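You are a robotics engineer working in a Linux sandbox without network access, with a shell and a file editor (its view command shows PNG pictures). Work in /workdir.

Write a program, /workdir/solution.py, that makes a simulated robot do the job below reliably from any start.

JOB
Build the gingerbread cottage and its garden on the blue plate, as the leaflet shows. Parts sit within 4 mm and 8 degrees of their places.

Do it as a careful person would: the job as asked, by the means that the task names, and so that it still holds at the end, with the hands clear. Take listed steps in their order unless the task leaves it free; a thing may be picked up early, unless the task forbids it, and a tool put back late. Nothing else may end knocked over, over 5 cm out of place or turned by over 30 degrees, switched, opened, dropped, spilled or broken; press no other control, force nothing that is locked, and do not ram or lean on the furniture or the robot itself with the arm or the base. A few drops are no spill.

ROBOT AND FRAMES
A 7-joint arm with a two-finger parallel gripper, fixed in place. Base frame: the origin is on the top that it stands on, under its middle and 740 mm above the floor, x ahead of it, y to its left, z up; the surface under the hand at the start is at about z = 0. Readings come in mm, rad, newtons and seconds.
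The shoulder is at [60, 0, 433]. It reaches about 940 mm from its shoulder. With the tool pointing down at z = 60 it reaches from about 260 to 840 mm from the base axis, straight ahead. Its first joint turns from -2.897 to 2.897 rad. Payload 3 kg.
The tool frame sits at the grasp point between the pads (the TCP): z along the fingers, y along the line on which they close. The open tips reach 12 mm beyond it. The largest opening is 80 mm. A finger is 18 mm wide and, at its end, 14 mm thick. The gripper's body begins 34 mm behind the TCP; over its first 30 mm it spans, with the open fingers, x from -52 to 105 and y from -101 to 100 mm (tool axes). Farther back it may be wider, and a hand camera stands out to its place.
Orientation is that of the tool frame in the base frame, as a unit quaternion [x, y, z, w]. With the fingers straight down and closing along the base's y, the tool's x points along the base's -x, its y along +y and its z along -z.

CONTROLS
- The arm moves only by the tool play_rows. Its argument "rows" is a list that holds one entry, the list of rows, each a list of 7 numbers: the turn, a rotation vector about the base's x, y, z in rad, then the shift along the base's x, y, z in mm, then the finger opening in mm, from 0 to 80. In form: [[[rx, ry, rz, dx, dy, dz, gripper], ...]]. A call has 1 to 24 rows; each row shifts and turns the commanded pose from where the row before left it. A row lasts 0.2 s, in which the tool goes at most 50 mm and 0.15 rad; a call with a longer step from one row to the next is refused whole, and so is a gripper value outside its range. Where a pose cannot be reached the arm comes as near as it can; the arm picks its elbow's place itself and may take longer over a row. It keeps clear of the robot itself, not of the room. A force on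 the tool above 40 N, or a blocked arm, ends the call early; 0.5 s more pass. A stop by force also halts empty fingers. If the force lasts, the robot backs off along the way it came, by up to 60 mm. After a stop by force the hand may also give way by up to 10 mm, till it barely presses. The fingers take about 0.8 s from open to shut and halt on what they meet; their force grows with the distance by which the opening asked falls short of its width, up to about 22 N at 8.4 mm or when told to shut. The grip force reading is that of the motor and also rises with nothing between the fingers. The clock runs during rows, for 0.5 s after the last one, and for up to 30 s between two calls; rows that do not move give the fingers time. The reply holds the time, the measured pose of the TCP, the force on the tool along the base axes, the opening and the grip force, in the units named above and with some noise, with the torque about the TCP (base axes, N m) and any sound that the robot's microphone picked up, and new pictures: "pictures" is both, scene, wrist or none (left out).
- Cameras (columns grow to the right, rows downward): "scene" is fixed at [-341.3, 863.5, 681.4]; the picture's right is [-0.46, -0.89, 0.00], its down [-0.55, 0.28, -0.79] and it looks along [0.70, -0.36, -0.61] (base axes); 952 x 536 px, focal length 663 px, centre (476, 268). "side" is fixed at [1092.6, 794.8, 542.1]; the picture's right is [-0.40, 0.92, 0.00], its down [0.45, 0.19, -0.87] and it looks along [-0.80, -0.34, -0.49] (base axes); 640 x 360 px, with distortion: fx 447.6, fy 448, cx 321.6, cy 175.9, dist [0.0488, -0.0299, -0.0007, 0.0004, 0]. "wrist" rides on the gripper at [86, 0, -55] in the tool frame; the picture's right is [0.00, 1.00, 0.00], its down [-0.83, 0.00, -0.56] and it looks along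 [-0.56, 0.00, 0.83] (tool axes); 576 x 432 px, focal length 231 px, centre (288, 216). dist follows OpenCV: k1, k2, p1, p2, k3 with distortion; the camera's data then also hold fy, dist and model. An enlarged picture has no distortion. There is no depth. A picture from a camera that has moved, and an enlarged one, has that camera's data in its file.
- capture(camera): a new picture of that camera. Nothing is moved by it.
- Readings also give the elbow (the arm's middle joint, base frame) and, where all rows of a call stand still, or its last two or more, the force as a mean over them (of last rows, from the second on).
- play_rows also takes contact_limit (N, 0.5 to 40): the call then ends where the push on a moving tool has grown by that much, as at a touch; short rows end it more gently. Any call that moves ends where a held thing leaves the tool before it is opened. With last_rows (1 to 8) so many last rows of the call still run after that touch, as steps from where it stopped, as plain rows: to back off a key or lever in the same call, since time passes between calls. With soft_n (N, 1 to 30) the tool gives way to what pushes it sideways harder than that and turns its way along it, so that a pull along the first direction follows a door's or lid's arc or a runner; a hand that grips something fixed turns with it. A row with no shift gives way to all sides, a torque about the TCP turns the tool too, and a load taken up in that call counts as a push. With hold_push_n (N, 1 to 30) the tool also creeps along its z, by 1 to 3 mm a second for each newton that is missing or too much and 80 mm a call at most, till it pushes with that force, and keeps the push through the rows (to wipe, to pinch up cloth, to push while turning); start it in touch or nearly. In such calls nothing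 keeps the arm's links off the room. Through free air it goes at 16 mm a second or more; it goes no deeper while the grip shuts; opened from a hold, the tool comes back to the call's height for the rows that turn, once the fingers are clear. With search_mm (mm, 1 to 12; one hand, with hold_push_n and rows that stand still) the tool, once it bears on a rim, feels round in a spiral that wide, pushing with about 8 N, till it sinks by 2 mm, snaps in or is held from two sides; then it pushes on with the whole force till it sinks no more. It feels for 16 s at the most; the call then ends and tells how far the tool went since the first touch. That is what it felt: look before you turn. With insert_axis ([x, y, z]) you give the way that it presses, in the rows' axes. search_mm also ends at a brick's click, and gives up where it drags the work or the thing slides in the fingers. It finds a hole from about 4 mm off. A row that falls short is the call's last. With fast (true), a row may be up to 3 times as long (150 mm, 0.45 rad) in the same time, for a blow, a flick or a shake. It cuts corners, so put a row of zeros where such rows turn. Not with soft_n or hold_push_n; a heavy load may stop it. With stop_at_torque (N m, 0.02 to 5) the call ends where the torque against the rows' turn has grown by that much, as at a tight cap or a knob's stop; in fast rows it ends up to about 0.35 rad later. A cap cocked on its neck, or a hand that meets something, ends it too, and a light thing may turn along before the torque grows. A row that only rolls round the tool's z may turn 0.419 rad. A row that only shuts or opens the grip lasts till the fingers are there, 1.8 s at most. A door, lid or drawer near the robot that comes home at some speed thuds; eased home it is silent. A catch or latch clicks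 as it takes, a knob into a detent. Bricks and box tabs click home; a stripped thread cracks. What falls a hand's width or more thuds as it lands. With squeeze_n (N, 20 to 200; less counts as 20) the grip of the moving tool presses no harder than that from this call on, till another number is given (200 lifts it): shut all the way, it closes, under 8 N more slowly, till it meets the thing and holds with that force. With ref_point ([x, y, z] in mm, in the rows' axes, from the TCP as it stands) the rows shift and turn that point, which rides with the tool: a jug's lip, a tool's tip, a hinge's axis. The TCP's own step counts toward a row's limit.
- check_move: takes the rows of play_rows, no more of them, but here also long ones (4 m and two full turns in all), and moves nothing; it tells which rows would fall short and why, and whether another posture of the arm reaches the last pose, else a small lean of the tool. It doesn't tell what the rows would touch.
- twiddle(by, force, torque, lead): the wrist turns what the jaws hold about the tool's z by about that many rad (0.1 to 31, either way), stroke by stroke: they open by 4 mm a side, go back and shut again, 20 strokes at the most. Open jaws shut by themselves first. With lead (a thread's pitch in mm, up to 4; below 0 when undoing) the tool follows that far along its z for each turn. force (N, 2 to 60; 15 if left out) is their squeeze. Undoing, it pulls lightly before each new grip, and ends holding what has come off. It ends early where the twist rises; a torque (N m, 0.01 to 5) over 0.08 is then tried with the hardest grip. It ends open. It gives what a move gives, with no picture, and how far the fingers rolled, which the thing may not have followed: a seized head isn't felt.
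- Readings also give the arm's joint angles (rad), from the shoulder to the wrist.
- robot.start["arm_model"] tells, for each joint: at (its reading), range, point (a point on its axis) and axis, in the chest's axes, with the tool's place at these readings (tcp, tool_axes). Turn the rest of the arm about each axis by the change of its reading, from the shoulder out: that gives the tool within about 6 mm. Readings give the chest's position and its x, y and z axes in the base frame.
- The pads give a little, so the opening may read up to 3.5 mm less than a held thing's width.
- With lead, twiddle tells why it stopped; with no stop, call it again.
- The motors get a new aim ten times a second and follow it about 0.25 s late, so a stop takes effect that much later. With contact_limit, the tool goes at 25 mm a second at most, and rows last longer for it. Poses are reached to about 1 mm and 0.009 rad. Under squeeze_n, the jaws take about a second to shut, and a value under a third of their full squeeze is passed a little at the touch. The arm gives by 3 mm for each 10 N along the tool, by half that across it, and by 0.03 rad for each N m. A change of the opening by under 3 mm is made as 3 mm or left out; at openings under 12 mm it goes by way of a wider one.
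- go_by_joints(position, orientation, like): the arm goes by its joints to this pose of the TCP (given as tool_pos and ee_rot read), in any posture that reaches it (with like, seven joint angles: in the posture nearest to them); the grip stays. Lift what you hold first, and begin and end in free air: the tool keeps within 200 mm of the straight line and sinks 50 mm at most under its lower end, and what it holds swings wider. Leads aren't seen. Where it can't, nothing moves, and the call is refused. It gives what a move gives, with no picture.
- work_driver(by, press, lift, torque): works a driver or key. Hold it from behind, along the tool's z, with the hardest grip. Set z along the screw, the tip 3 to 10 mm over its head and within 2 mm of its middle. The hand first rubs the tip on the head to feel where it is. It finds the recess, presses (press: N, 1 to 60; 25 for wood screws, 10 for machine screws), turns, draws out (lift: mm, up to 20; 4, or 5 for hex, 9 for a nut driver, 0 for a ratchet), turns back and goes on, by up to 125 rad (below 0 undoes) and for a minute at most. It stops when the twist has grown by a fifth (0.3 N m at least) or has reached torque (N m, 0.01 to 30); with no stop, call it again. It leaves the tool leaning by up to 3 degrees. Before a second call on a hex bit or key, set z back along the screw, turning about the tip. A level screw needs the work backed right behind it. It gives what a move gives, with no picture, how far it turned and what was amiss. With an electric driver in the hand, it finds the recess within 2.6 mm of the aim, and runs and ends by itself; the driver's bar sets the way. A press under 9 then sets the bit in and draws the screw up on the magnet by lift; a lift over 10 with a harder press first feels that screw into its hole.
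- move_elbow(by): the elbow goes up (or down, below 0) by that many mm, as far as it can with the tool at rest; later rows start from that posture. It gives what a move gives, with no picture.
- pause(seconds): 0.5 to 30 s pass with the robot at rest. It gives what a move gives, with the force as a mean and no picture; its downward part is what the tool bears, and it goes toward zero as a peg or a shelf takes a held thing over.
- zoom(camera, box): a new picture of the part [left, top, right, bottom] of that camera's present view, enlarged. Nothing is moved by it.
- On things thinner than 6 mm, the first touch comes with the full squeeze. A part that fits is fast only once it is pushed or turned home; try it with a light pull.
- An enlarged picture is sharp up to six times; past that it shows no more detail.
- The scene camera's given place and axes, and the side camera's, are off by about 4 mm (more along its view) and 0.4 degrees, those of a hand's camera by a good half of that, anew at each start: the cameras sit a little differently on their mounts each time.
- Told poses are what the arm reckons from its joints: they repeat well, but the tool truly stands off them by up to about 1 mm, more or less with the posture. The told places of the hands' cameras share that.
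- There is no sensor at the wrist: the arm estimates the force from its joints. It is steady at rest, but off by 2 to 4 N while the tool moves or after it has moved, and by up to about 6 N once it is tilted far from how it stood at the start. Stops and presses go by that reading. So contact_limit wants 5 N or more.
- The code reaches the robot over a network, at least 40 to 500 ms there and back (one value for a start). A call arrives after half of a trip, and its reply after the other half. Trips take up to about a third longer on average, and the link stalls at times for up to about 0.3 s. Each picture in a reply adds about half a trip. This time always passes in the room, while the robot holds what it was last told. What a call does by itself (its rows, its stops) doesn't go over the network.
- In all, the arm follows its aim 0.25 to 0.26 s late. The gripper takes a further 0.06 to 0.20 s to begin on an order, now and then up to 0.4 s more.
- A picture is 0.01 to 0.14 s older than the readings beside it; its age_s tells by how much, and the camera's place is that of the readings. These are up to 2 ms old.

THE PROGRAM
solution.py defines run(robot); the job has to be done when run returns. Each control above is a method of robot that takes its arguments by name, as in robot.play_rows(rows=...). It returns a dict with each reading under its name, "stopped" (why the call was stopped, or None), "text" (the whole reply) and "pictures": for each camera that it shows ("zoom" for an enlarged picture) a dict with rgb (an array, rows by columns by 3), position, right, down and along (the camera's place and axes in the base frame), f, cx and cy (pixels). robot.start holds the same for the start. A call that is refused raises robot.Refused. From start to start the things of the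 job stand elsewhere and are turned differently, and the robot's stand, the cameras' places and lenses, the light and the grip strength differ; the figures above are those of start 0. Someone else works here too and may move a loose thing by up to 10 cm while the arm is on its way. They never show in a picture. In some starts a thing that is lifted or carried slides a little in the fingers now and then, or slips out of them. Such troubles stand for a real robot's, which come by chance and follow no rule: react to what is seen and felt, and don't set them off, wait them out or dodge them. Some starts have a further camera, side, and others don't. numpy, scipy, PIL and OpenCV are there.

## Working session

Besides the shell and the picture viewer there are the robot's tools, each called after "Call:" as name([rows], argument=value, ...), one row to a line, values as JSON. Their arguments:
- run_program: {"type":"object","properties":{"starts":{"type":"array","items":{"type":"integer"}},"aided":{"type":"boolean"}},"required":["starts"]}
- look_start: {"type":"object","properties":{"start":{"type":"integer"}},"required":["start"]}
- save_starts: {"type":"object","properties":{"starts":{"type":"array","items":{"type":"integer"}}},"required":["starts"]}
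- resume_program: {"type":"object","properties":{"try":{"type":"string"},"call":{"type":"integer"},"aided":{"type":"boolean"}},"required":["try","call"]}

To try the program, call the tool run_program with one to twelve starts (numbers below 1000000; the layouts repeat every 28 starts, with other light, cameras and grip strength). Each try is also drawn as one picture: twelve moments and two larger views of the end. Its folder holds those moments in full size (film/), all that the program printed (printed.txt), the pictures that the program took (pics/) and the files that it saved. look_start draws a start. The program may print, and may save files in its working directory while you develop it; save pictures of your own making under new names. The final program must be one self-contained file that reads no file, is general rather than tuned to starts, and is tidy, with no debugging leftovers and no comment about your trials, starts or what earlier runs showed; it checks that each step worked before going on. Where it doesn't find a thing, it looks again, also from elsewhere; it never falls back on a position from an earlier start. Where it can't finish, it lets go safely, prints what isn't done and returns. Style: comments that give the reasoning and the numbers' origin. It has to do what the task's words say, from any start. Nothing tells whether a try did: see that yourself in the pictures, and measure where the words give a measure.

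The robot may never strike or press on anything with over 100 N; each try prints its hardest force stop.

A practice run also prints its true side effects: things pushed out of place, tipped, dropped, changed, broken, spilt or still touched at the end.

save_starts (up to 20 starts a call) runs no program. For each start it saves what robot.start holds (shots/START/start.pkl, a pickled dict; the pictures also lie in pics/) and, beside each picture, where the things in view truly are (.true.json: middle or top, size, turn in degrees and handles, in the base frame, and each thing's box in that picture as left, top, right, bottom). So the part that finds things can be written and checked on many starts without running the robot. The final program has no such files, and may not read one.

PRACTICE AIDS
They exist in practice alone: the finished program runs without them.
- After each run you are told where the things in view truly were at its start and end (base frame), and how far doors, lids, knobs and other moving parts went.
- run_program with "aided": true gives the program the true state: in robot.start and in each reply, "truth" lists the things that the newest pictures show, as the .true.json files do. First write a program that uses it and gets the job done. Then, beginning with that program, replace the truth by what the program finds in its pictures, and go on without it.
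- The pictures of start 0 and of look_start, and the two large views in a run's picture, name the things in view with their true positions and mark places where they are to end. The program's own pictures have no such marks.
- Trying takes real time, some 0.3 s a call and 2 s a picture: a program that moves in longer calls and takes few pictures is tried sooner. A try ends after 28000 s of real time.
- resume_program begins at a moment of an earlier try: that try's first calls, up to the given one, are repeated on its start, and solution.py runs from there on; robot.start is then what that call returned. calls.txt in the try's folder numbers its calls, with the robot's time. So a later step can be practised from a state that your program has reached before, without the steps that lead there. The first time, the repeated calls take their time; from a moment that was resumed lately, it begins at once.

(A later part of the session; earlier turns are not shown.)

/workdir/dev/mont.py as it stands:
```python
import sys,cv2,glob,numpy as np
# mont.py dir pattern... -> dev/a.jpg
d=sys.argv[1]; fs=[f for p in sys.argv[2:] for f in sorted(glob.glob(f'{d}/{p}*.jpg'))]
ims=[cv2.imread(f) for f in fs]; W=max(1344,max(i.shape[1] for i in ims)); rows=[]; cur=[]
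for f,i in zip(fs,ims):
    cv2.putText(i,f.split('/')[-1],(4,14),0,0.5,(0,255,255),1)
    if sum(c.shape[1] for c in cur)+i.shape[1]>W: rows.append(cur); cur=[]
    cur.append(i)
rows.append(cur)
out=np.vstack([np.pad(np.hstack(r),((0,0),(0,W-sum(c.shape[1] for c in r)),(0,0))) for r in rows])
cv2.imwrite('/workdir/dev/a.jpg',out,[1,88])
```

View /workdir/dev/a1.jpg

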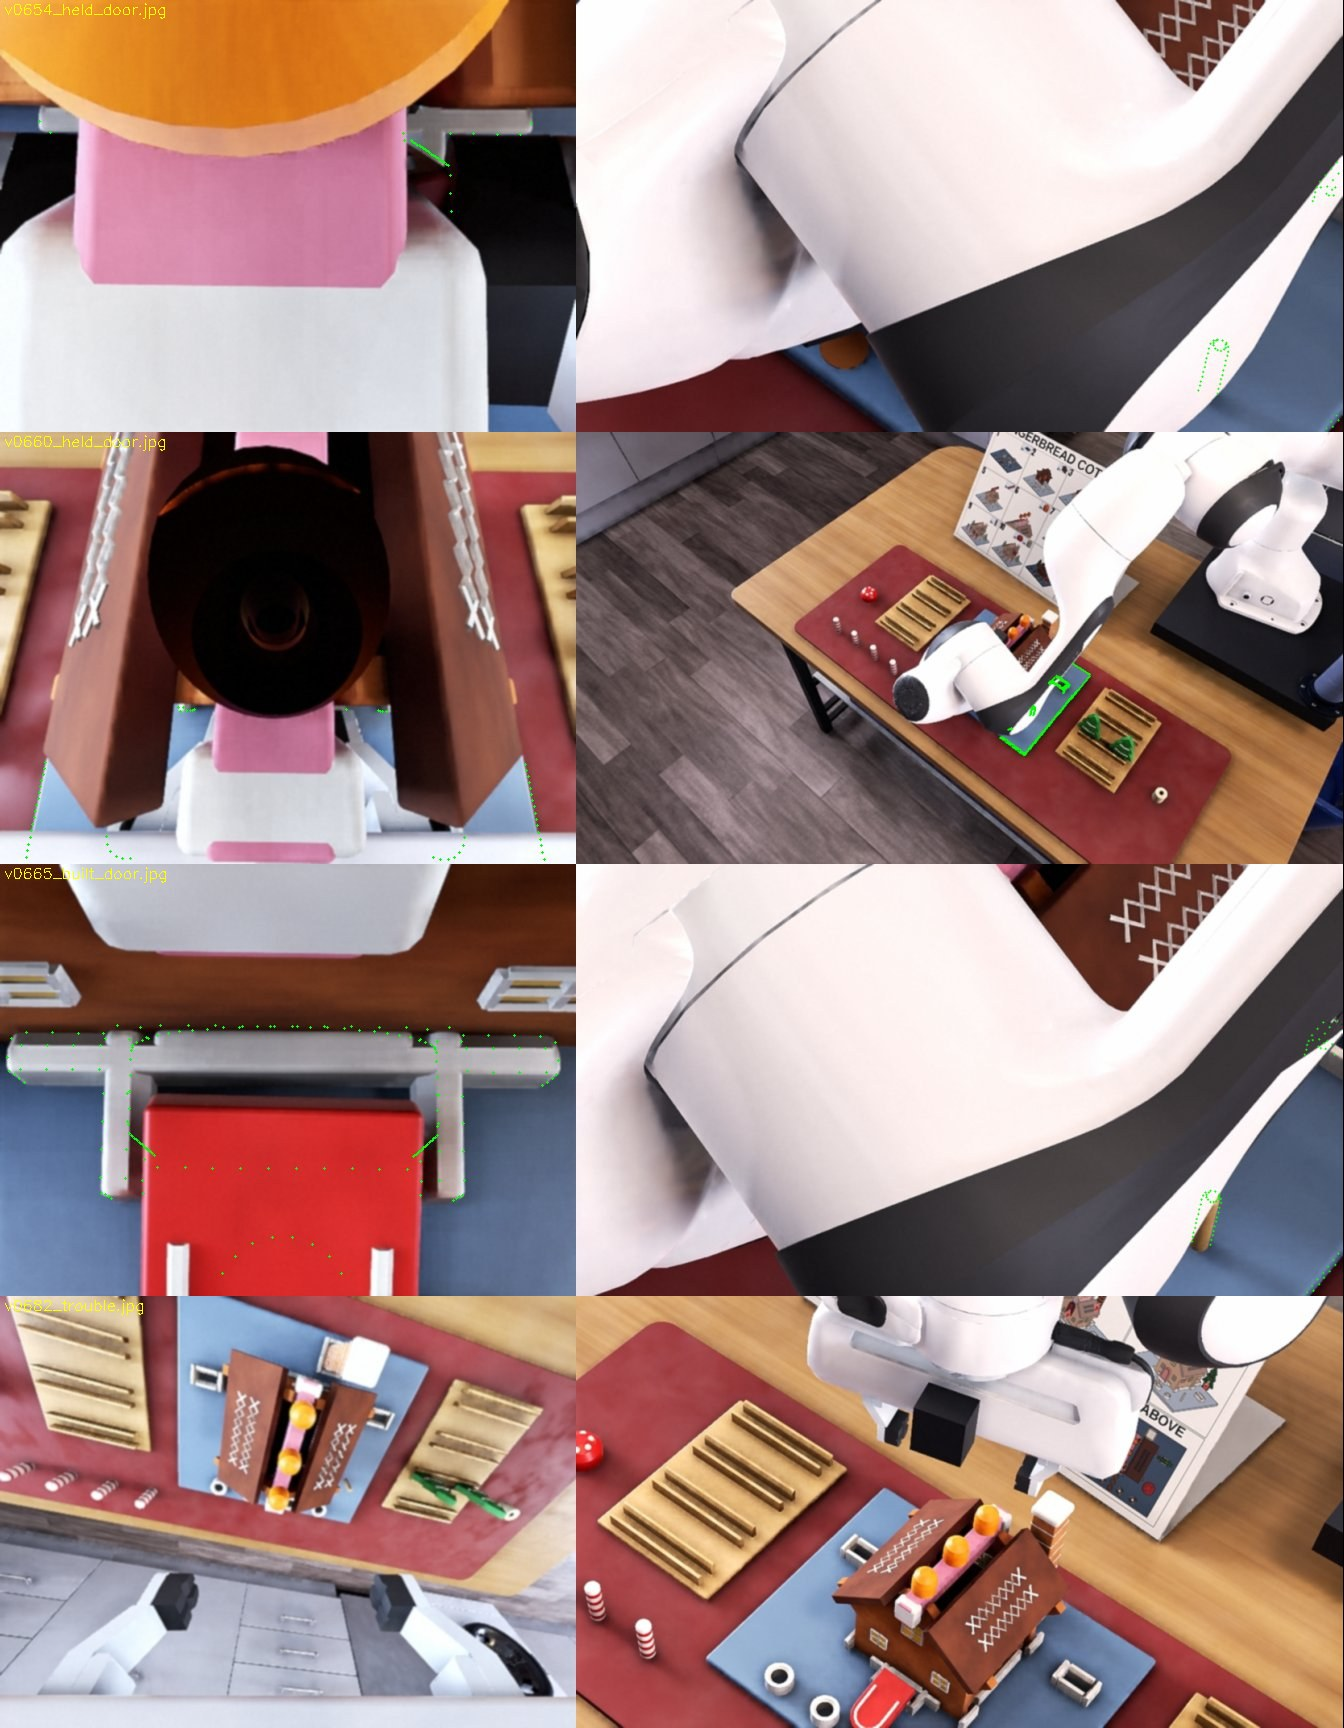

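View /workdir/dev/a.jpg

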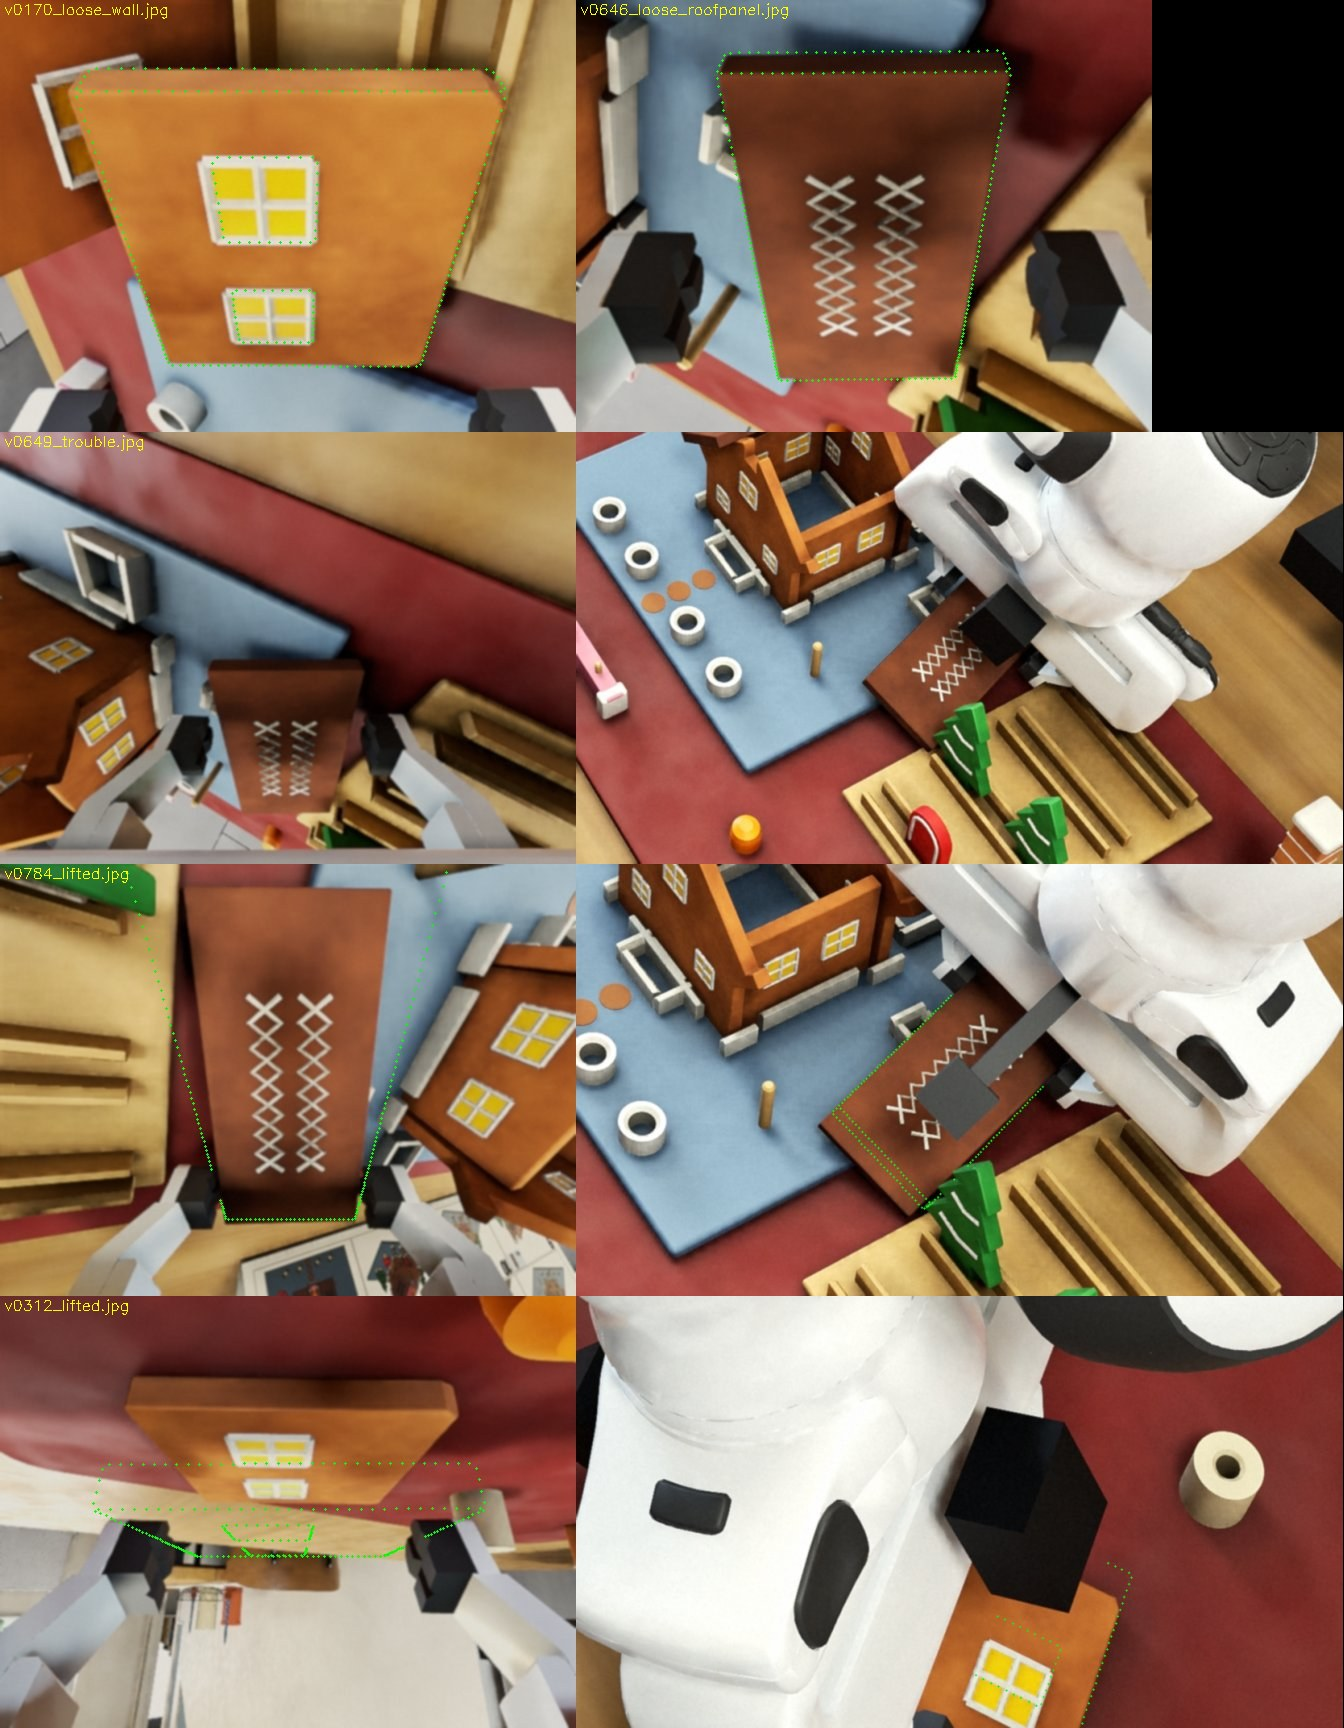

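```bash
cd /workdir; for f in runs/03[2-9]*/log.txt runs/05*/log.txt; do awk -v f=$f '/STEP 11/{p=1} /STEP 12/{p=0} p&&/held|built 0|move|pinch|plan/{print}' $f | head -12 | sed 's/  */ /g; s/sl \[[^]]*\]//; s/{.*}//; s/ gain.*//' | cut -d' ' -f3- | grep -v "^plan\|^move.* 0.[01]$" | awk -v f=$f 'NR==1{print f} {print "   "$0}' ; done | cut -c1-130 | head -120; python3 dev/mont.py runs/058_start27 v0646 v0650; cp dev/a.jpg dev/a1.jpg; python3 dev/mont.py runs/058_start24 $(cd runs/058_start24; ls v*held_door* | cut -c1-5)
```

```text
runs/032_start1/log.txt
   pinch 12 30.0 36.1 31.9 30.0/2.4
   held 0.95 0.93 plate [-0.3 -0.2 0.2 0. ]  part [-0.7 0. -0.1 -0. 0. 0. ] ERR [ 0. -0. -0.] tilt 0/0
   held 0.95 0.91 plate [-0.1 0.1 0.4 0. ]  part [-0.7 0. -0.1 -0. 0. 0. ] ERR [ 0. 0. -0.] tilt 0/0
   held 0.95 0.94 plate [-0.1 0.2 0.2 -0. ]  part [-0.7 0. -0.1 0. 0. -0. ] ERR [ 0. 0. -0.] tilt 0/0
   move  err [ 0.4 1.5 -0.4] [-0.1 0. 0.1] w 30.0 2.4
   held 0.94 0.98 plate [-0.1 -0. 0.1 0. ]  part [-0.7 0. -0.1 0. 0. -0. ] ERR [-0. 0. -0.] tilt 1/0
   grip 38 -> 38.0 0.0 force [-0.5, -0.3, 1.0] [-0.7, -0.6, 1.1] moved [-0.9 -0. -0.4]
   built 0.95 0.97 plate [-0.1 0.2 0.2 -0. ]  part [-0.4 -0. -0.2 0.4 -0.1 0.1] ERR [-0. 0. -0.] tilt 0/0
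runs/032_start25/log.txt
   pinch 3 36.4 32.3 29.9/1.9
   held 0.95 0.92 plate [-1.4 0.1 -0.4 0.2]  part [ 0.4 -0. 0.4 0. -0.1 -0. ] ERR [-0. 0. 0.] tilt 0/0
   held 0.95 0.93 plate [-1.2 0.1 -0.1 0.2]  part [ 0.4 0. 0.4 0. -0.1 -0. ] ERR [0. 0. 0.] tilt 0/0
   held 0.93 0.73 plate [-1.3 0.1 0. 0.2]  part [ 0.4 0. 0.4 -0. -0.1 -0. ] ERR [ 0. 1. -0.] tilt 0/0
   move  err [ 1.1 0.3 -0.1] [ 0. 0. -0.3] w 29.9 2.4
   held 0.92 0.88 plate [0.1 0.3 0.1 0.2]  part [ 0.4 0. 0.4 -0. -0.1 -0. ] ERR [ 0. 1. -0.] tilt 0/0
   grip 38 -> 37.7 0.1 force [-0.5, 5.1, -2.4] [-0.5, 5.1, -2.3] moved [-1. 0.2 -0.6]
   built 0.94 0.98 plate [-1.3 0.3 -0.1 0.1]  part [-0.4 -0.3 -0.1 0.1 0.1 -0.9] ERR [ 0. 1. -0.] tilt 0/0
runs/032_start3/log.txt
   pinch 3 36.6 32.4 29.9/1.5
   held 0.92 0.91 plate [-0. -0. 0.3 0. ]  part [ 1. -0. -1.1 0. -0.5 -0.2] ERR [ 0. 0. -2.] tilt 0/0
   held 0.93 0.89 plate [-0. 0.2 0.1 0. ]  part [ 1. -0. -1.1 0. -0.5 -0.2] ERR [-0. 0. -2.] tilt 0/0
   held 0.93 nan plate [-0.2 0.3 -0. 0.1]  part [ 1. -0. -1.1 0. -0.5 -0.2] ERR [ 0. 0. -1.] tilt 1/0
   move  err [-0.1 0.3 0.7] [-0.1 -0.1 -0.2] w 29.9 1.9
   held 0.97 nan plate [ 0. -0. 0. 0.1]  part [ 1. -0. -1.1 0. -0.5 -0.2] ERR [ 0. -0. -1.] tilt 1/0
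   grip 38 -> 38.0 0.0 force [0.2, -0.7, 1.0] [0.1, -0.7, 0.2] moved [-0.1 -0.1 -0.1]
   built 0.92 0.73 plate [-0.1 0.2 0.3 0. ]  part [-0.7 -0.2 -0.3 -0.1 1.1 -0.1] ERR [-0. 1. -0.] tilt 0/1
runs/032_start6/log.txt
   pinch 3 36.4 32.4 29.9/1.9
   held 0.91 0.93 plate [ 0.1 -0.2 0.4 0.1]  part [-0. -0. -0.2 0. -0.3 -0. ] ERR [-1. -0. -1.] tilt 1/0
   held 0.92 0.89 plate [-0.2 0.1 0.7 0.1]  part [-0. -0. -0.2 0. -0.3 -0. ] ERR [-1. -0. -2.] tilt 0/0
   held 0.90 nan plate [ 0.1 -0.1 0.3 0. ]  part [-0. -0. -0.2 0. -0.3 -0. ] ERR [-1. -0. -1.] tilt 0/0
   move  err [ 0.3 0.6 -0.8] [-0.1 0.3 -0.5] w 30.1 1.7
   held 0.91 nan plate [ 0.1 -0.1 0. 0. ]  part [-0. -0. -0.2 0. -0.3 -0. ] ERR [-1. 0. -0.] tilt 1/1
   grip 38 -> 38.0 0.1 force [-0.7, -0.2, 2.1] [-0.5, -0.5, 0.8] moved [-0.3 -1. 0.5]
   built 0.92 1.00 plate [ 0. -0.1 0.5 0. ]  part [-0.4 -0.2 0.1 -0.3 -0. 0.3] ERR [-0. -1. -1.] tilt 0/0
runs/036_start1/log.txt
   pinch 12 30.0 36.1 31.9 30.0/1.8
   held 0.96 0.94 plate [-0. 0.3 0.2 -0. ]  part [ 0.3 0. -0.7 0.3 -0.2 -0.2] ERR [ 1. 1. -2.] tilt 0/0
   held 0.94 0.91 plate [-0.1 0.3 0.2 -0. ]  part [ 0.3 0. -0.7 0.3 -0.2 -0.2] ERR [ 0. 1. -1.] tilt 0/0
   held 0.94 0.90 plate [-0.1 0.2 0.2 -0. ]  part [ 0.3 0. -0.7 0.3 -0.2 -0.2] ERR [-0. 1. -2.] tilt 0/0
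   move  err [0.6 0.9 0.2] [-0.3 0.1 -0.1] w 30.0 2.7
   held 0.94 0.94 plate [-0. 0. 0.1 0. ]  part [ 0.3 0. -0.7 0.3 -0.2 -0.2] ERR [-0. 1. -1.] tilt 1/0
   grip 38 -> 38.0 0.2 force [0.0, -1.5, 1.8] [0.1, -1.3, 1.3] moved [-0.6 0. -0.3]
   built 0.94 0.96 plate [-0.1 0.3 0.2 -0. ]  part [-0.3 0.1 -0.2 0.3 0. -0.2] ERR [-0. 1. -0.] tilt 0/0
runs/036_start25/log.txt
   pinch 3 36.4 32.3 29.9/2.1
   held 0.96 0.92 plate [-1.4 0. -0.2 0.1]  part [ 0. 0. 0.7 -0. -0.1 -0. ] ERR [-0. 0. 0.] tilt 0/0
   held 0.96 0.94 plate [-1.6 -0. -0.1 0.1]  part [ 0. 0. 0.7 0. -0.1 -0. ] ERR [ 0. 0. -1.] tilt 0/0
   held 0.94 0.80 plate [-1.6 -0.1 0.2 0.1]  part [ 0. 0. 0.7 -0. -0.1 -0. ] ERR [-1. 1. -0.] tilt 0/0
   move  err [ 0.7 -0.1 -0.6] [0. 0. 0.3] w 29.9 2.1
   held 0.96 0.91 plate [-0.9 0.1 0.2 0.2]  part [ 0. 0. 0.7 -0. -0.1 -0. ] ERR [-1. 0. 0.] tilt 0/0
   grip 38 -> 37.7 0.0 force [0.0, 3.7, 0.1] [0.5, 3.3, -0.5] moved [-0.6 0.1 -0.5]
   built 0.96 0.98 plate [-1.4 0.1 -0.2 0.1]  part [-0.5 0.1 0. -0. -0.1 -1.2] ERR [-0. 0. -0.] tilt 0/0
runs/036_start3/log.txt
   pinch 12 29.9 36.1 32.0 29.9/2.5
   held 0.91 0.91 plate [ 0. 0.1 0.4 -0. ]  part [ 0.4 -0.1 -0.8 -0.2 -0.3 -0. ] ERR [-0. 0. -1.] tilt 0/0
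   held 0.93 0.92 plate [-0. 0.2 0.2 0. ]  part [ 0.4 -0.1 -0.8 -0.2 -0.3 -0. ] ERR [ 0. 0. -1.] tilt 0/0
   held 0.94 nan plate [0. 0. 0.2 0.1]  part [ 0.4 -0.1 -0.8 -0.2 -0.3 -0. ] ERR [-0. 0. -1.] tilt 0/0
   move  err [ 0.8 0.7 -0.5] [0. 0.5 0.1] w 29.9 2.8
   held 0.95 nan plate [ 0. -0. 0. 0.1]  part [ 0.4 -0.1 -0.8 -0.2 -0.3 -0. ] ERR [-0. 0. -0.] tilt 1/0
   grip 38 -> 38.0 0.1 force [0.6, -0.8, 1.3] [0.6, -0.6, -0.4] moved [-0.4 -0.1 0.1]
   built 0.93 0.82 plate [-0.2 0.1 0.3 0.1]  part [-0.3 -0.4 -0.2 -0.2 -0. -0.2] ERR [-0. -1. -0.] tilt 0/0
runs/052_start32/log.txt
   pinch 12 30.0 36.1 31.9 30.0/1.9
   held 0.92 0.97 plate [ 2.9 -0.1 1.2 -0.1]  part [-0.3 -0. -0.4 0. -0.1 -0. ] ERR [-0. -1. 0.] tilt 1/0
   held 0.96 0.96 plate [ 2.9 -0.4 1.1 -0. ]  part [ 1.2 -0. -1.4 0.1 0.1 -0.1] ERR [ 0. -0. -1.] tilt 0/0
   held 0.93 nan plate [ 2.6 -0.7 0.5 -0. ]  part [ 1.2 -0. -1.4 0.1 0.1 -0.1] ERR [-1. -0. -1.] tilt 0/0
   move  err [-0.5 0.3 0.4] [0.1 0.1 0.1] w 30.0 2.3
   held 0.89 nan plate [ 0.6 -0.3 0.2 -0.1]  part [ 1.2 -0. -1.4 0.1 0.1 -0.1] ERR [ 0. -0. -0.] tilt 1/0
   grip 38 -> 37.8 0.1 force [0.1, -1.5, 1.9] [0.1, -1.7, 0.6] moved [-0.7 0.4 -0. ]
   built 0.96 0.97 plate [ 2.6 -0.2 0.7 -0. ]  part [-0.1 -0.3 -0.1 -0.6 0.1 0.3] ERR [-0. 1. 0.] tilt 0/1
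runs/052_start39/log.txt
   pinch 12 30.0 35.9 31.9 29.8/2.2
   held 0.93 0.88 plate [-0.1 0.4 0. -0. ]  part [-0.6 -0. 0.1 0. 0.2 0. ] ERR [ 0. -0. -0.] tilt 1/0
   held 0.95 0.84 plate [-0.1 0.5 -0.1 -0. ]  part [-0.6 -0. 0.1 0. 0.2 0. ] ERR [0. 0. 0.] tilt 1/0
   held 0.89 0.77 plate [ 0.2 0.6 0.1 -0. ]  part [-0.6 -0. 0.1 0. 0.2 0. ] ERR [ 0. -0. -0.] tilt 0/0
   move  err [ 1. 0.8 -0.2] [ 0.3 -0. 0. ] w 29.8 2.4
   held 0.95 nan plate [-0.1 0.5 -0.1 0. ]  part [-0.6 -0. 0.1 0. 0.2 0. ] ERR [ 1. -0. -0.] tilt 0/0
   grip 38 -> 37.8 0.1 force [-1.9, -0.7, 1.7] [-1.9, -0.7, 1.6] moved [-0.6 -0.1 -0.2]
   built 0.93 0.93 plate [-0.1 0.7 -0.1 0. ]  part [-0.5 -0.4 -0.1 0.3 0.2 -0.5] ERR [1. 1. 0.] tilt 0/0
runs/052_start41/log.txt
   pinch 3 36.4 32.4 30.0/2.2
   held 0.87 1.00 plate [-0.1 0. 0.2 0. ]  part [ 0.3 0.2 -0.3 0.5 -0.8 -0.2] ERR [ 0. -1. -1.] tilt 0/1
   held 0.92 0.98 plate [0.1 0.1 0.1 0. ]  part [ 0.3 0.2 -0.3 0.5 -0.8 -0.2] ERR [-0. -1. -1.] tilt 0/0
   held 0.82 1.00 plate [0.1 0.2 0. 0. ]  part [ 0.3 0.2 -0.3 0.5 -0.8 -0.2] ERR [ 0. -0. -0.] tilt 0/0
   move  err [0.5 0.7 0.4] [-0.3 -0.1 -0.1] w 30.0 2.2
   held 0.75 nan plate [-0.1 -0. 0. 0. ]  part [ 0.3 0.2 -0.3 0.5 -0.8 -0.2] ERR [ 0. -0. -1.] tilt 0/0
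   grip 38 -> 38.0 0.0 force [-2.1, 1.5, -1.3] [-2.0, 1.5, -1.1] moved [-0.6 -0.1 -0.2]
   built 0.89 0.96 plate [-0. -0.2 -0.1 0. ]  part [-0.4 -0.4 -0. 0.1 0.2 -0.1] ERR [-0. -1. -0.] tilt 0/0
runs/052_start44/log.txt
   pinch 3 35.6 32.7 30.0/1.6
   held 0.95 0.87 plate [ 0.2 -0. 0.3 0. ]  part [ 0.1 0. 0.2 -0. 0.1 0. ] ERR [-0. 1. -0.] tilt 0/0
   held 0.94 0.88 plate [-0.1 0.1 0.3 0. ]  part [ 0.1 0. 0.2 -0. 0.1 0. ] ERR [-0. 0. -0.] tilt 0/0
   held 0.93 nan plate [-0. 0.2 0.1 0. ]  part [ 0.1 0. 0.2 -0. 0.1 0. ] ERR [ 0. 0. -0.] tilt 1/0
   move  err [-0. 1.3 -0.3] [ 0. -0. 0.3] w 30.0 1.6
   held 0.96 nan plate [ 0.2 -0.2 0.1 0. ]  part [ 0.1 0. 0.2 -0. 0.1 0. ] ERR [-0. 1. 0.] tilt 0/0
   grip 38 -> 38.0 0.0 force [-0.3, -0.1, 0.7] [-0.5, 1.0, -0.5] moved [-0.7 0.2 -0.2]
   built 0.95 0.92 plate [0.2 0.5 0.1 0. ]  part [-0.3 -0.2 -0.4 -0.2 0.4 1.1] ERR [-1. 2. 1.] tilt 0/1
runs/052_start47/log.txt
   pinch 3 36.5 32.5 29.9/2.0
   held 0.93 0.91 plate [ 0. 0.1 -0. -0. ]  part [-0.4 0. -0. 0. -0.1 -0. ] ERR [0. 0. 0.] tilt 0/0
   held 0.91 0.96 plate [0. 0.3 0.2 0. ]  part [-0.4 0. -0. 0. -0.1 -0. ] ERR [-0. 0. -0.] tilt 0/0
   held 0.92 nan plate [-0.1 0.3 0. -0. ]  part [-0.4 0. -0. 0. -0.1 -0. ] ERR [ 0. -0. 0.] tilt 0/0
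   move  err [-0.6 1.6 -0.5] [-0.3 0.3 0.2] w 29.9 2.9
   held 0.90 nan plate [-0.1 0.1 -0. -0. ]  part [-0.4 0. -0. 0. -0.1 -0. ] ERR! [-0. 2. 11.] tilt 10/0
   grip 38 -> 38.0 0.1 force [-2.5, 0.3, -1.0] [-2.6, 0.0, -1.2] moved [-0.6 0.1 0.1]
   built 0.81 0.56 plate [ 0. 0.3 0.1 -0. ]  part [-0.1 -0.5 -0.1 0.7 -0.1 -0.5] ERR! [ -1. 25. -14.] tilt 108/1
runs/052_start52/log.txt
   pinch 3 36.5 32.4 30.0/2.0
   held 0.94 0.93 plate [-1.8 -0.6 0. 0. ]  part [-0.4 -0. 0.2 0. 0.2 0. ] ERR [ 0. -1. -3.] tilt 0/0
   held 0.94 0.91 plate [-1.7 -0.8 0. 0. ]  part [-0.4 0. 0.2 0. 0.2 0. ] ERR [-0. -0. -3.] tilt 0/0
   held 0.97 0.92 plate [-1.5 -0.7 0.1 -0.1]  part [-0.4 0. 0.2 0. 0.2 0. ] ERR [-0. -0. -3.] tilt 1/1
   move  err [0.6 0.6 0. ] [-0.2 0.1 -0. ] w 30.0 2.0
   held 0.97 0.83 plate [-0.3 -0.1 0.1 -0.1]  part [-0.4 0. 0.2 0. 0.2 0. ] ERR [-0. 0. -1.] tilt 0/0
   grip 38 -> 37.9 0.2 force [0.7, -1.8, 2.4] [0.5, -1.9, 1.9] moved [-0.6 0.1 -0.4]
   built 0.93 0.94 plate [-1.8 -0.7 -0.3 -0. ]  part [-0.2 -0.3 0.1 -0.1 -0.5 0.5] ERR [-0. -0. -1.] tilt 0/0
runs/055_start47/log.txt
   pinch 3 35.1 31.9 29.9/3.9
   held nan 0.87 plate [ 0. 0. 0. -0.]  part [-0.1 -0. -0.1 -0. 1.4 -0. ] ERR [ 1. 0. -1.] tilt 91/90
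```

View /workdir/dev/a1.jpg

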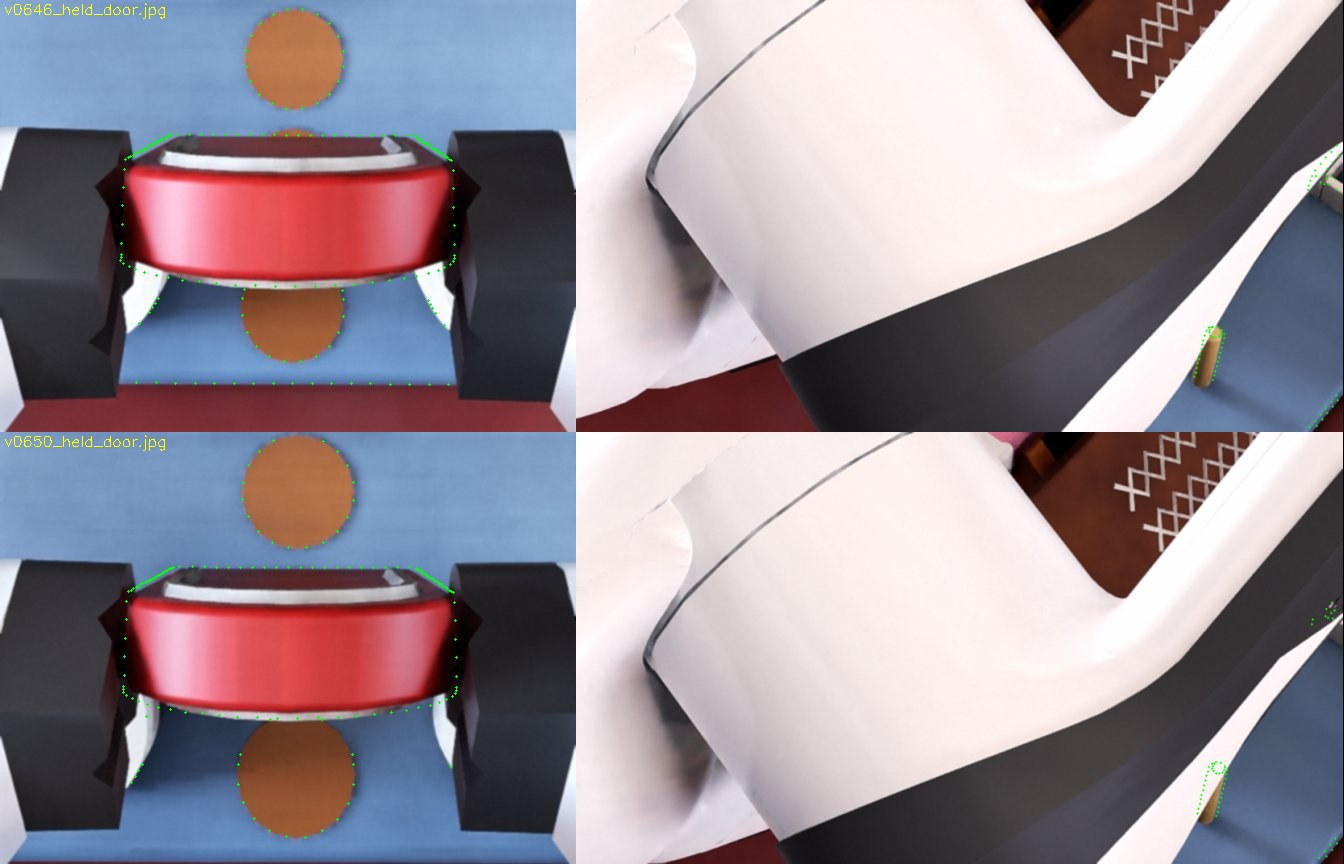

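```bash
cd /workdir; grep -H "TROUBLE" runs/0[3-5]*/log.txt | grep -v "forced\|none " | awk '{k=$4; $1=$2=$3=""; print substr($0,1,42)}' | sort | uniq -c | sort -rn | head -30; grep -H -B3 "TROUBLE gable it did not\|TROUBLE wall it did not\|TROUBLE tree it did\|TROUBLE chimney it did" runs/0[3-5]*/log.txt | cut -c1-220 | head -30; python3 - <<'EOF'
import cv2
im=cv2.imread('/workdir/runs/058_start27/v0665_built_door.jpg')[:, :576]
cv2.imwrite('/workdir/dev/a.jpg',cv2.resize(im[120:360],None,fx=2,fy=2,interpolation=cv2.INTER_CUBIC))
EOF
cd dev; cat why.py; sed -n 1,40p trec.py
```

```text
      9    gumdrop stopped in row 5: the force on 
      7    wall the fingers did not close on it [-
      6    tree the fingers did not close on it [1
      4    wall stopped in row 2: the arm was bloc
      4    post the arm fell short [358.8 -76.4 83
      4    post stopped in row 5: the force on the
      4    gable the fingers did not close on it [
      4    gable stopped in row 6: the force on th
      4    gable stopped in row 5: the force on th
      3    wall stopped in row 11: the force on th
      2    wall stopped in row 4: the force on the
      2    stem stopped in row 4: the force on the
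      2    roof panel the arm fell short [358.9 -7
      2    roof panel stopped in row 11: the force
      2    roof panel stopped in row 10: the force
      2    gumdrop stopped in row 6: the force on 
      2    gumdrop it is not where it was [ 169.9 
      1    wall the plate has been moved [ 64.5 49
      1    wall the arm fell short [358.9 -76.4 80
      1    wall stopped in row 6: the arm was bloc
      1    wall it is not where it was put [358.3 
      1    wall it is not where it was [-164.4 -1.
      1    wall it is not seen in the fingers [ 44
      1    wall it is not in the fingers as it was
      1    wall it did not go in [44.9 24.1 69.7]
      1    wall it did not go in [44.4 23.6 69.2]
      1    wall it did not go in [44.1 23.9 71.6]
      1    wall it did not go in [44. 22.7 58.3]
      1    wall it did not go in [43.6 32.2 71.5]
      1    wall it did not go in [-365.5 91. 32.6]
runs/031_start1/log.txt-185  232 STOP play_rows stopped in row 5: touch [0.1, 3.1, 2.1] [233.4, 424.2, 88.0] 6.8 18.5
runs/031_start1/log.txt-185  232  move {'speed': 2.5, 'contact_limit': 10} err [ 0.2  1.7 14.6] [ 0.5 -0.8  0.2] w 6.8 18.5
runs/031_start1/log.txt-188  232  held  0.83 0.60 plate [-0.7  0.6 -0.4 -0.1] sl [-0.4  0.4] part [-8.5 -0.   5.3  0.2 -0.9  0. ] ERR! [ -0. -11.   4.] tilt 2/2
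runs/031_start1/log.txt:188  232 TROUBLE wall it did not go in [44.1 23.9 71.6]
--
runs/031_start1/log.txt-217  263 STOP play_rows stopped in row 7: touch [-0.5, 2.1, 3.2] [232.6, 424.0, 86.0] 6.5 23.9
runs/031_start1/log.txt-217  263  move {'speed': 2.5, 'contact_limit': 10} err [-0.6  2.2 12.5] [-0. -0. -0.] w 6.5 23.9
runs/031_start1/log.txt-220  263  held  0.84 0.71 plate [-0.6  0.6 -0.5 -0. ] sl [-0.2  0.4] part [-20.3   0.4   3.    1.8   9.8   0.3] ERR! [  0. -18.   0.] tilt 2/10
runs/031_start1/log.txt:220  263 TROUBLE wall it did not go in [44.9 24.1 69.7]
--
runs/031_start1/log.txt-316  379 STOP play_rows stopped in row 8: touch [-0.5, 0.9, 0.4] [234.1, 415.8, 88.0] 6.1 16.9
runs/031_start1/log.txt-316  379  move {'speed': 2.5, 'contact_limit': 10} err [0.3 1.  8.7] [ 0.3 -0.1  0.1] w 6.1 16.9
runs/031_start1/log.txt-319  379  held  0.83 0.63 plate [-0.5  0.7 -0.5 -0. ] sl [-0.1  0.7] part [-9.5  0.9 -2.5  2.1  9.1  0.1] ERR! [  1. -11.  -3.] tilt 4/12
runs/031_start1/log.txt:319  379 TROUBLE wall it did not go in [43.6 32.2 71.5]
--
runs/031_start1/log.txt-347  408 STOP play_rows stopped in row 4: touch [-0.6, 2.5, 2.1] [233.1, 424.5, 85.6] 6.1 16.9
runs/031_start1/log.txt-347  408  move {'speed': 2.5, 'contact_limit': 10} err [-1.1  0.2 19.9] [-0.3 -0.   0.4] w 6.1 16.9
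runs/031_start1/log.txt-350  408  held  0.86 0.66 plate [-0.7  0.6 -0.4 -0.1] sl [0.  0.6] part [-18.9   0.6   2.2   1.8  12.2   0.6] ERR! [  1. -20.  -2.] tilt 4/5
runs/031_start1/log.txt:350  408 TROUBLE wall it did not go in [44.4 23.6 69.2]
--
runs/031_start6/log.txt-182  233 STOP play_rows stopped in row 8: touch [0.7, 3.3, 1.1] [378.0, 323.0, 74.8] 6.8 23.0
runs/031_start6/log.txt-182  233  move {'speed': 2.5, 'contact_limit': 10} err [-0.2  1.3  1.3] [ 0.1 -0.3 -0.4] w 6.8 23.0
runs/031_start6/log.txt-185  233  held  0.93 0.74 plate [ 0.9  0.1 -0.2  0. ] sl [0.5 0.9] part [ 0.4 -0.5 -1.7  1.2 -0.5  0.2] ERR [-1.  0. -2.] tilt 7/5
runs/031_start6/log.txt:185  233 TROUBLE wall it did not go in [44.  22.7 58.3]
--
runs/031_start6/log.txt-724 1067 STOP play_rows stopped in row 5: touch [0.7, -2.1, 1.0] [518.8, 306.6, 88.5] 7.9 3.6
runs/031_start6/log.txt-724 1067  move {'speed': 2.5, 'contact_limit': 10} err [ 0.3 -0.5 12.2] [ 0.5 -0.3  0. ] w 7.9 3.6
runs/031_start6/log.txt-727 1067  held  0.70 0.92 plate [-0.1  0.8 -0.1  0.1] sl [0.1 0.2] part [  5.5  -0.1  -1.2   0.  -20.7   0.6] ERR [-0.  0. -1.] tilt 1/1
runs/031_start6/log.txt:727 1067 TROUBLE tree it did not go in [-95.7  40.5  71.8]
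--
from tplan import *
def load(f):
    st=pickle.load(open(f,'rb')); st=st.get('st',st); b=make(0); b.arm.shoulder=st['shoulder']; b.plate.chain[0].value=st['plate']; b.loose=[loose_part(k,p) for k,p in st['loose']]; b.built={}
    for k,p in st['built']: b.built[STEPS[k]]=Part(STEPS[k].kind,*b.base(STEPS[k]).chain,Pose(p))
    return b
def why(b,p,st):
    room=b.room(p); print(p.kind,twist(inv(b.plate.pose)@p.pose))
    for i,g in enumerate(GRIPS[p.kind]):
        for sp in [f@s for f in flips(p.kind) for s in spins(p.kind)]:
            tool=p.pose@sp@g.pose
            if tool[2,2]<-.25:
                T=[tool@shift(0,0,-x) for x in(0,25,60)]; c=room.cost(T,g.opening); gap=min(room.gap(t,g.opening) for t in T)
                if gap>-3: print(i,'gap %.1f cost %.1f'%(gap,c),np.abs(b.arm.posture(tool)).round(),*([[(round(room.gap(t,g.width)),*np.abs(b.arm.posture(t)).round()) for t in lifting(p,g,tool)][1::2]] if g.swing and c<np.inf else []))
    print([ (round(o.cost,1),o.goal is st) for o in itertools.islice(b.options(p,st),5)])
if __name__=='__main__':
    b=load(sys.argv[1]); st=STEPS[len(b.built)]
    for p in b.loose:
        if p.kind==st.kind and (p.pose[2,2]<.95 or len(sys.argv)>2): why(b,p,st)
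"""plans the recovery from each scene of falls.pkl"""
from tfall import *
FALLS=pickle.load(open('falls.pkl','rb'))
def setup(i):
    o=FALLS[i]; b,_=scene(o['s'],o['n']); b.loose=[]; b.setbacks=0
    for k,p in o['loose']: b.file(k,p)
    return b,o
def desc(b,p):
    q=inv(b.plate.pose)@p.pose; return apply(q,p.shape.middle).round().astype(int).tolist()+[int(np.degrees(np.arccos(np.clip(q[2,2],-1,1))))]
def job(i):
    b,o=setup(i); n=o['n']; kind=STEPS[n].kind; chain=[]; t0=time.time(); worst=0
    odd=lambda:[p for p in b.loose if p.kind==kind and all(norm(p.pose[:3,3]-q[:3,3])>3 or p.pose[2,2]<.99 for k,q in kit_poses(b.plate.pose))]
    for k in range(9):
        st=(b.open_steps() or [None])[0]
        if st is None or st.kind!=kind or not odd(): return i,'ok'+'!'*int(worst>12),chain,time.time()-t0
        try: plan=b.choose(st)
        except Trouble: return i,'NONE',chain+[desc(b,p) for p in odd()],time.time()-t0
        worst=max(worst,plan.cost-plan.grip.cost); chain.append('%s%.0f'%('S' if plan.goal is st else 'R',plan.cost))
        b.forget(plan.part); P=b.base(plan.goal).pose@plan.goal.seat; k=plan.part.kind
        if plan.goal is not st and not any(abs(P[2,2]-t[2,2])<1e-3 for t,_ in stances(k)):
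            import drop; chain[-1]='T'+chain[-1][1:]; P=drop.simulate(b,k,P,np.zeros(3),np.random.default_rng(i).normal(0,.5,3))[-1][1]
        b.file(k,P)
    return i,'LOOP',chain,time.time()-t0
if __name__=='__main__':
    kinds=sys.argv[1].split(',') if len(sys.argv)>1 and sys.argv[1]!='all' else None; tot=Counter()
    for kind in dict.fromkeys(s.kind for s in STEPS):
        if kinds and not any(kind.startswith(k) for k in kinds): continue
        with Pool(2) as p: O=p.map(job,[i for i,o in enumerate(FALLS) if STEPS[o['n']].kind==kind],1)
        tot+=Counter(o[1] for o in O)
        print(kind,dict(Counter(o[1] for o in O)),'%.0fs'%max(o[-1] for o in O),' '.join('%d:%s'%(o[0],str(o[2]).replace(' ','').replace("'",'')[1:-1]) for o in O if not o[1].startswith('ok')),flush=True)
    print(dict(tot))
```

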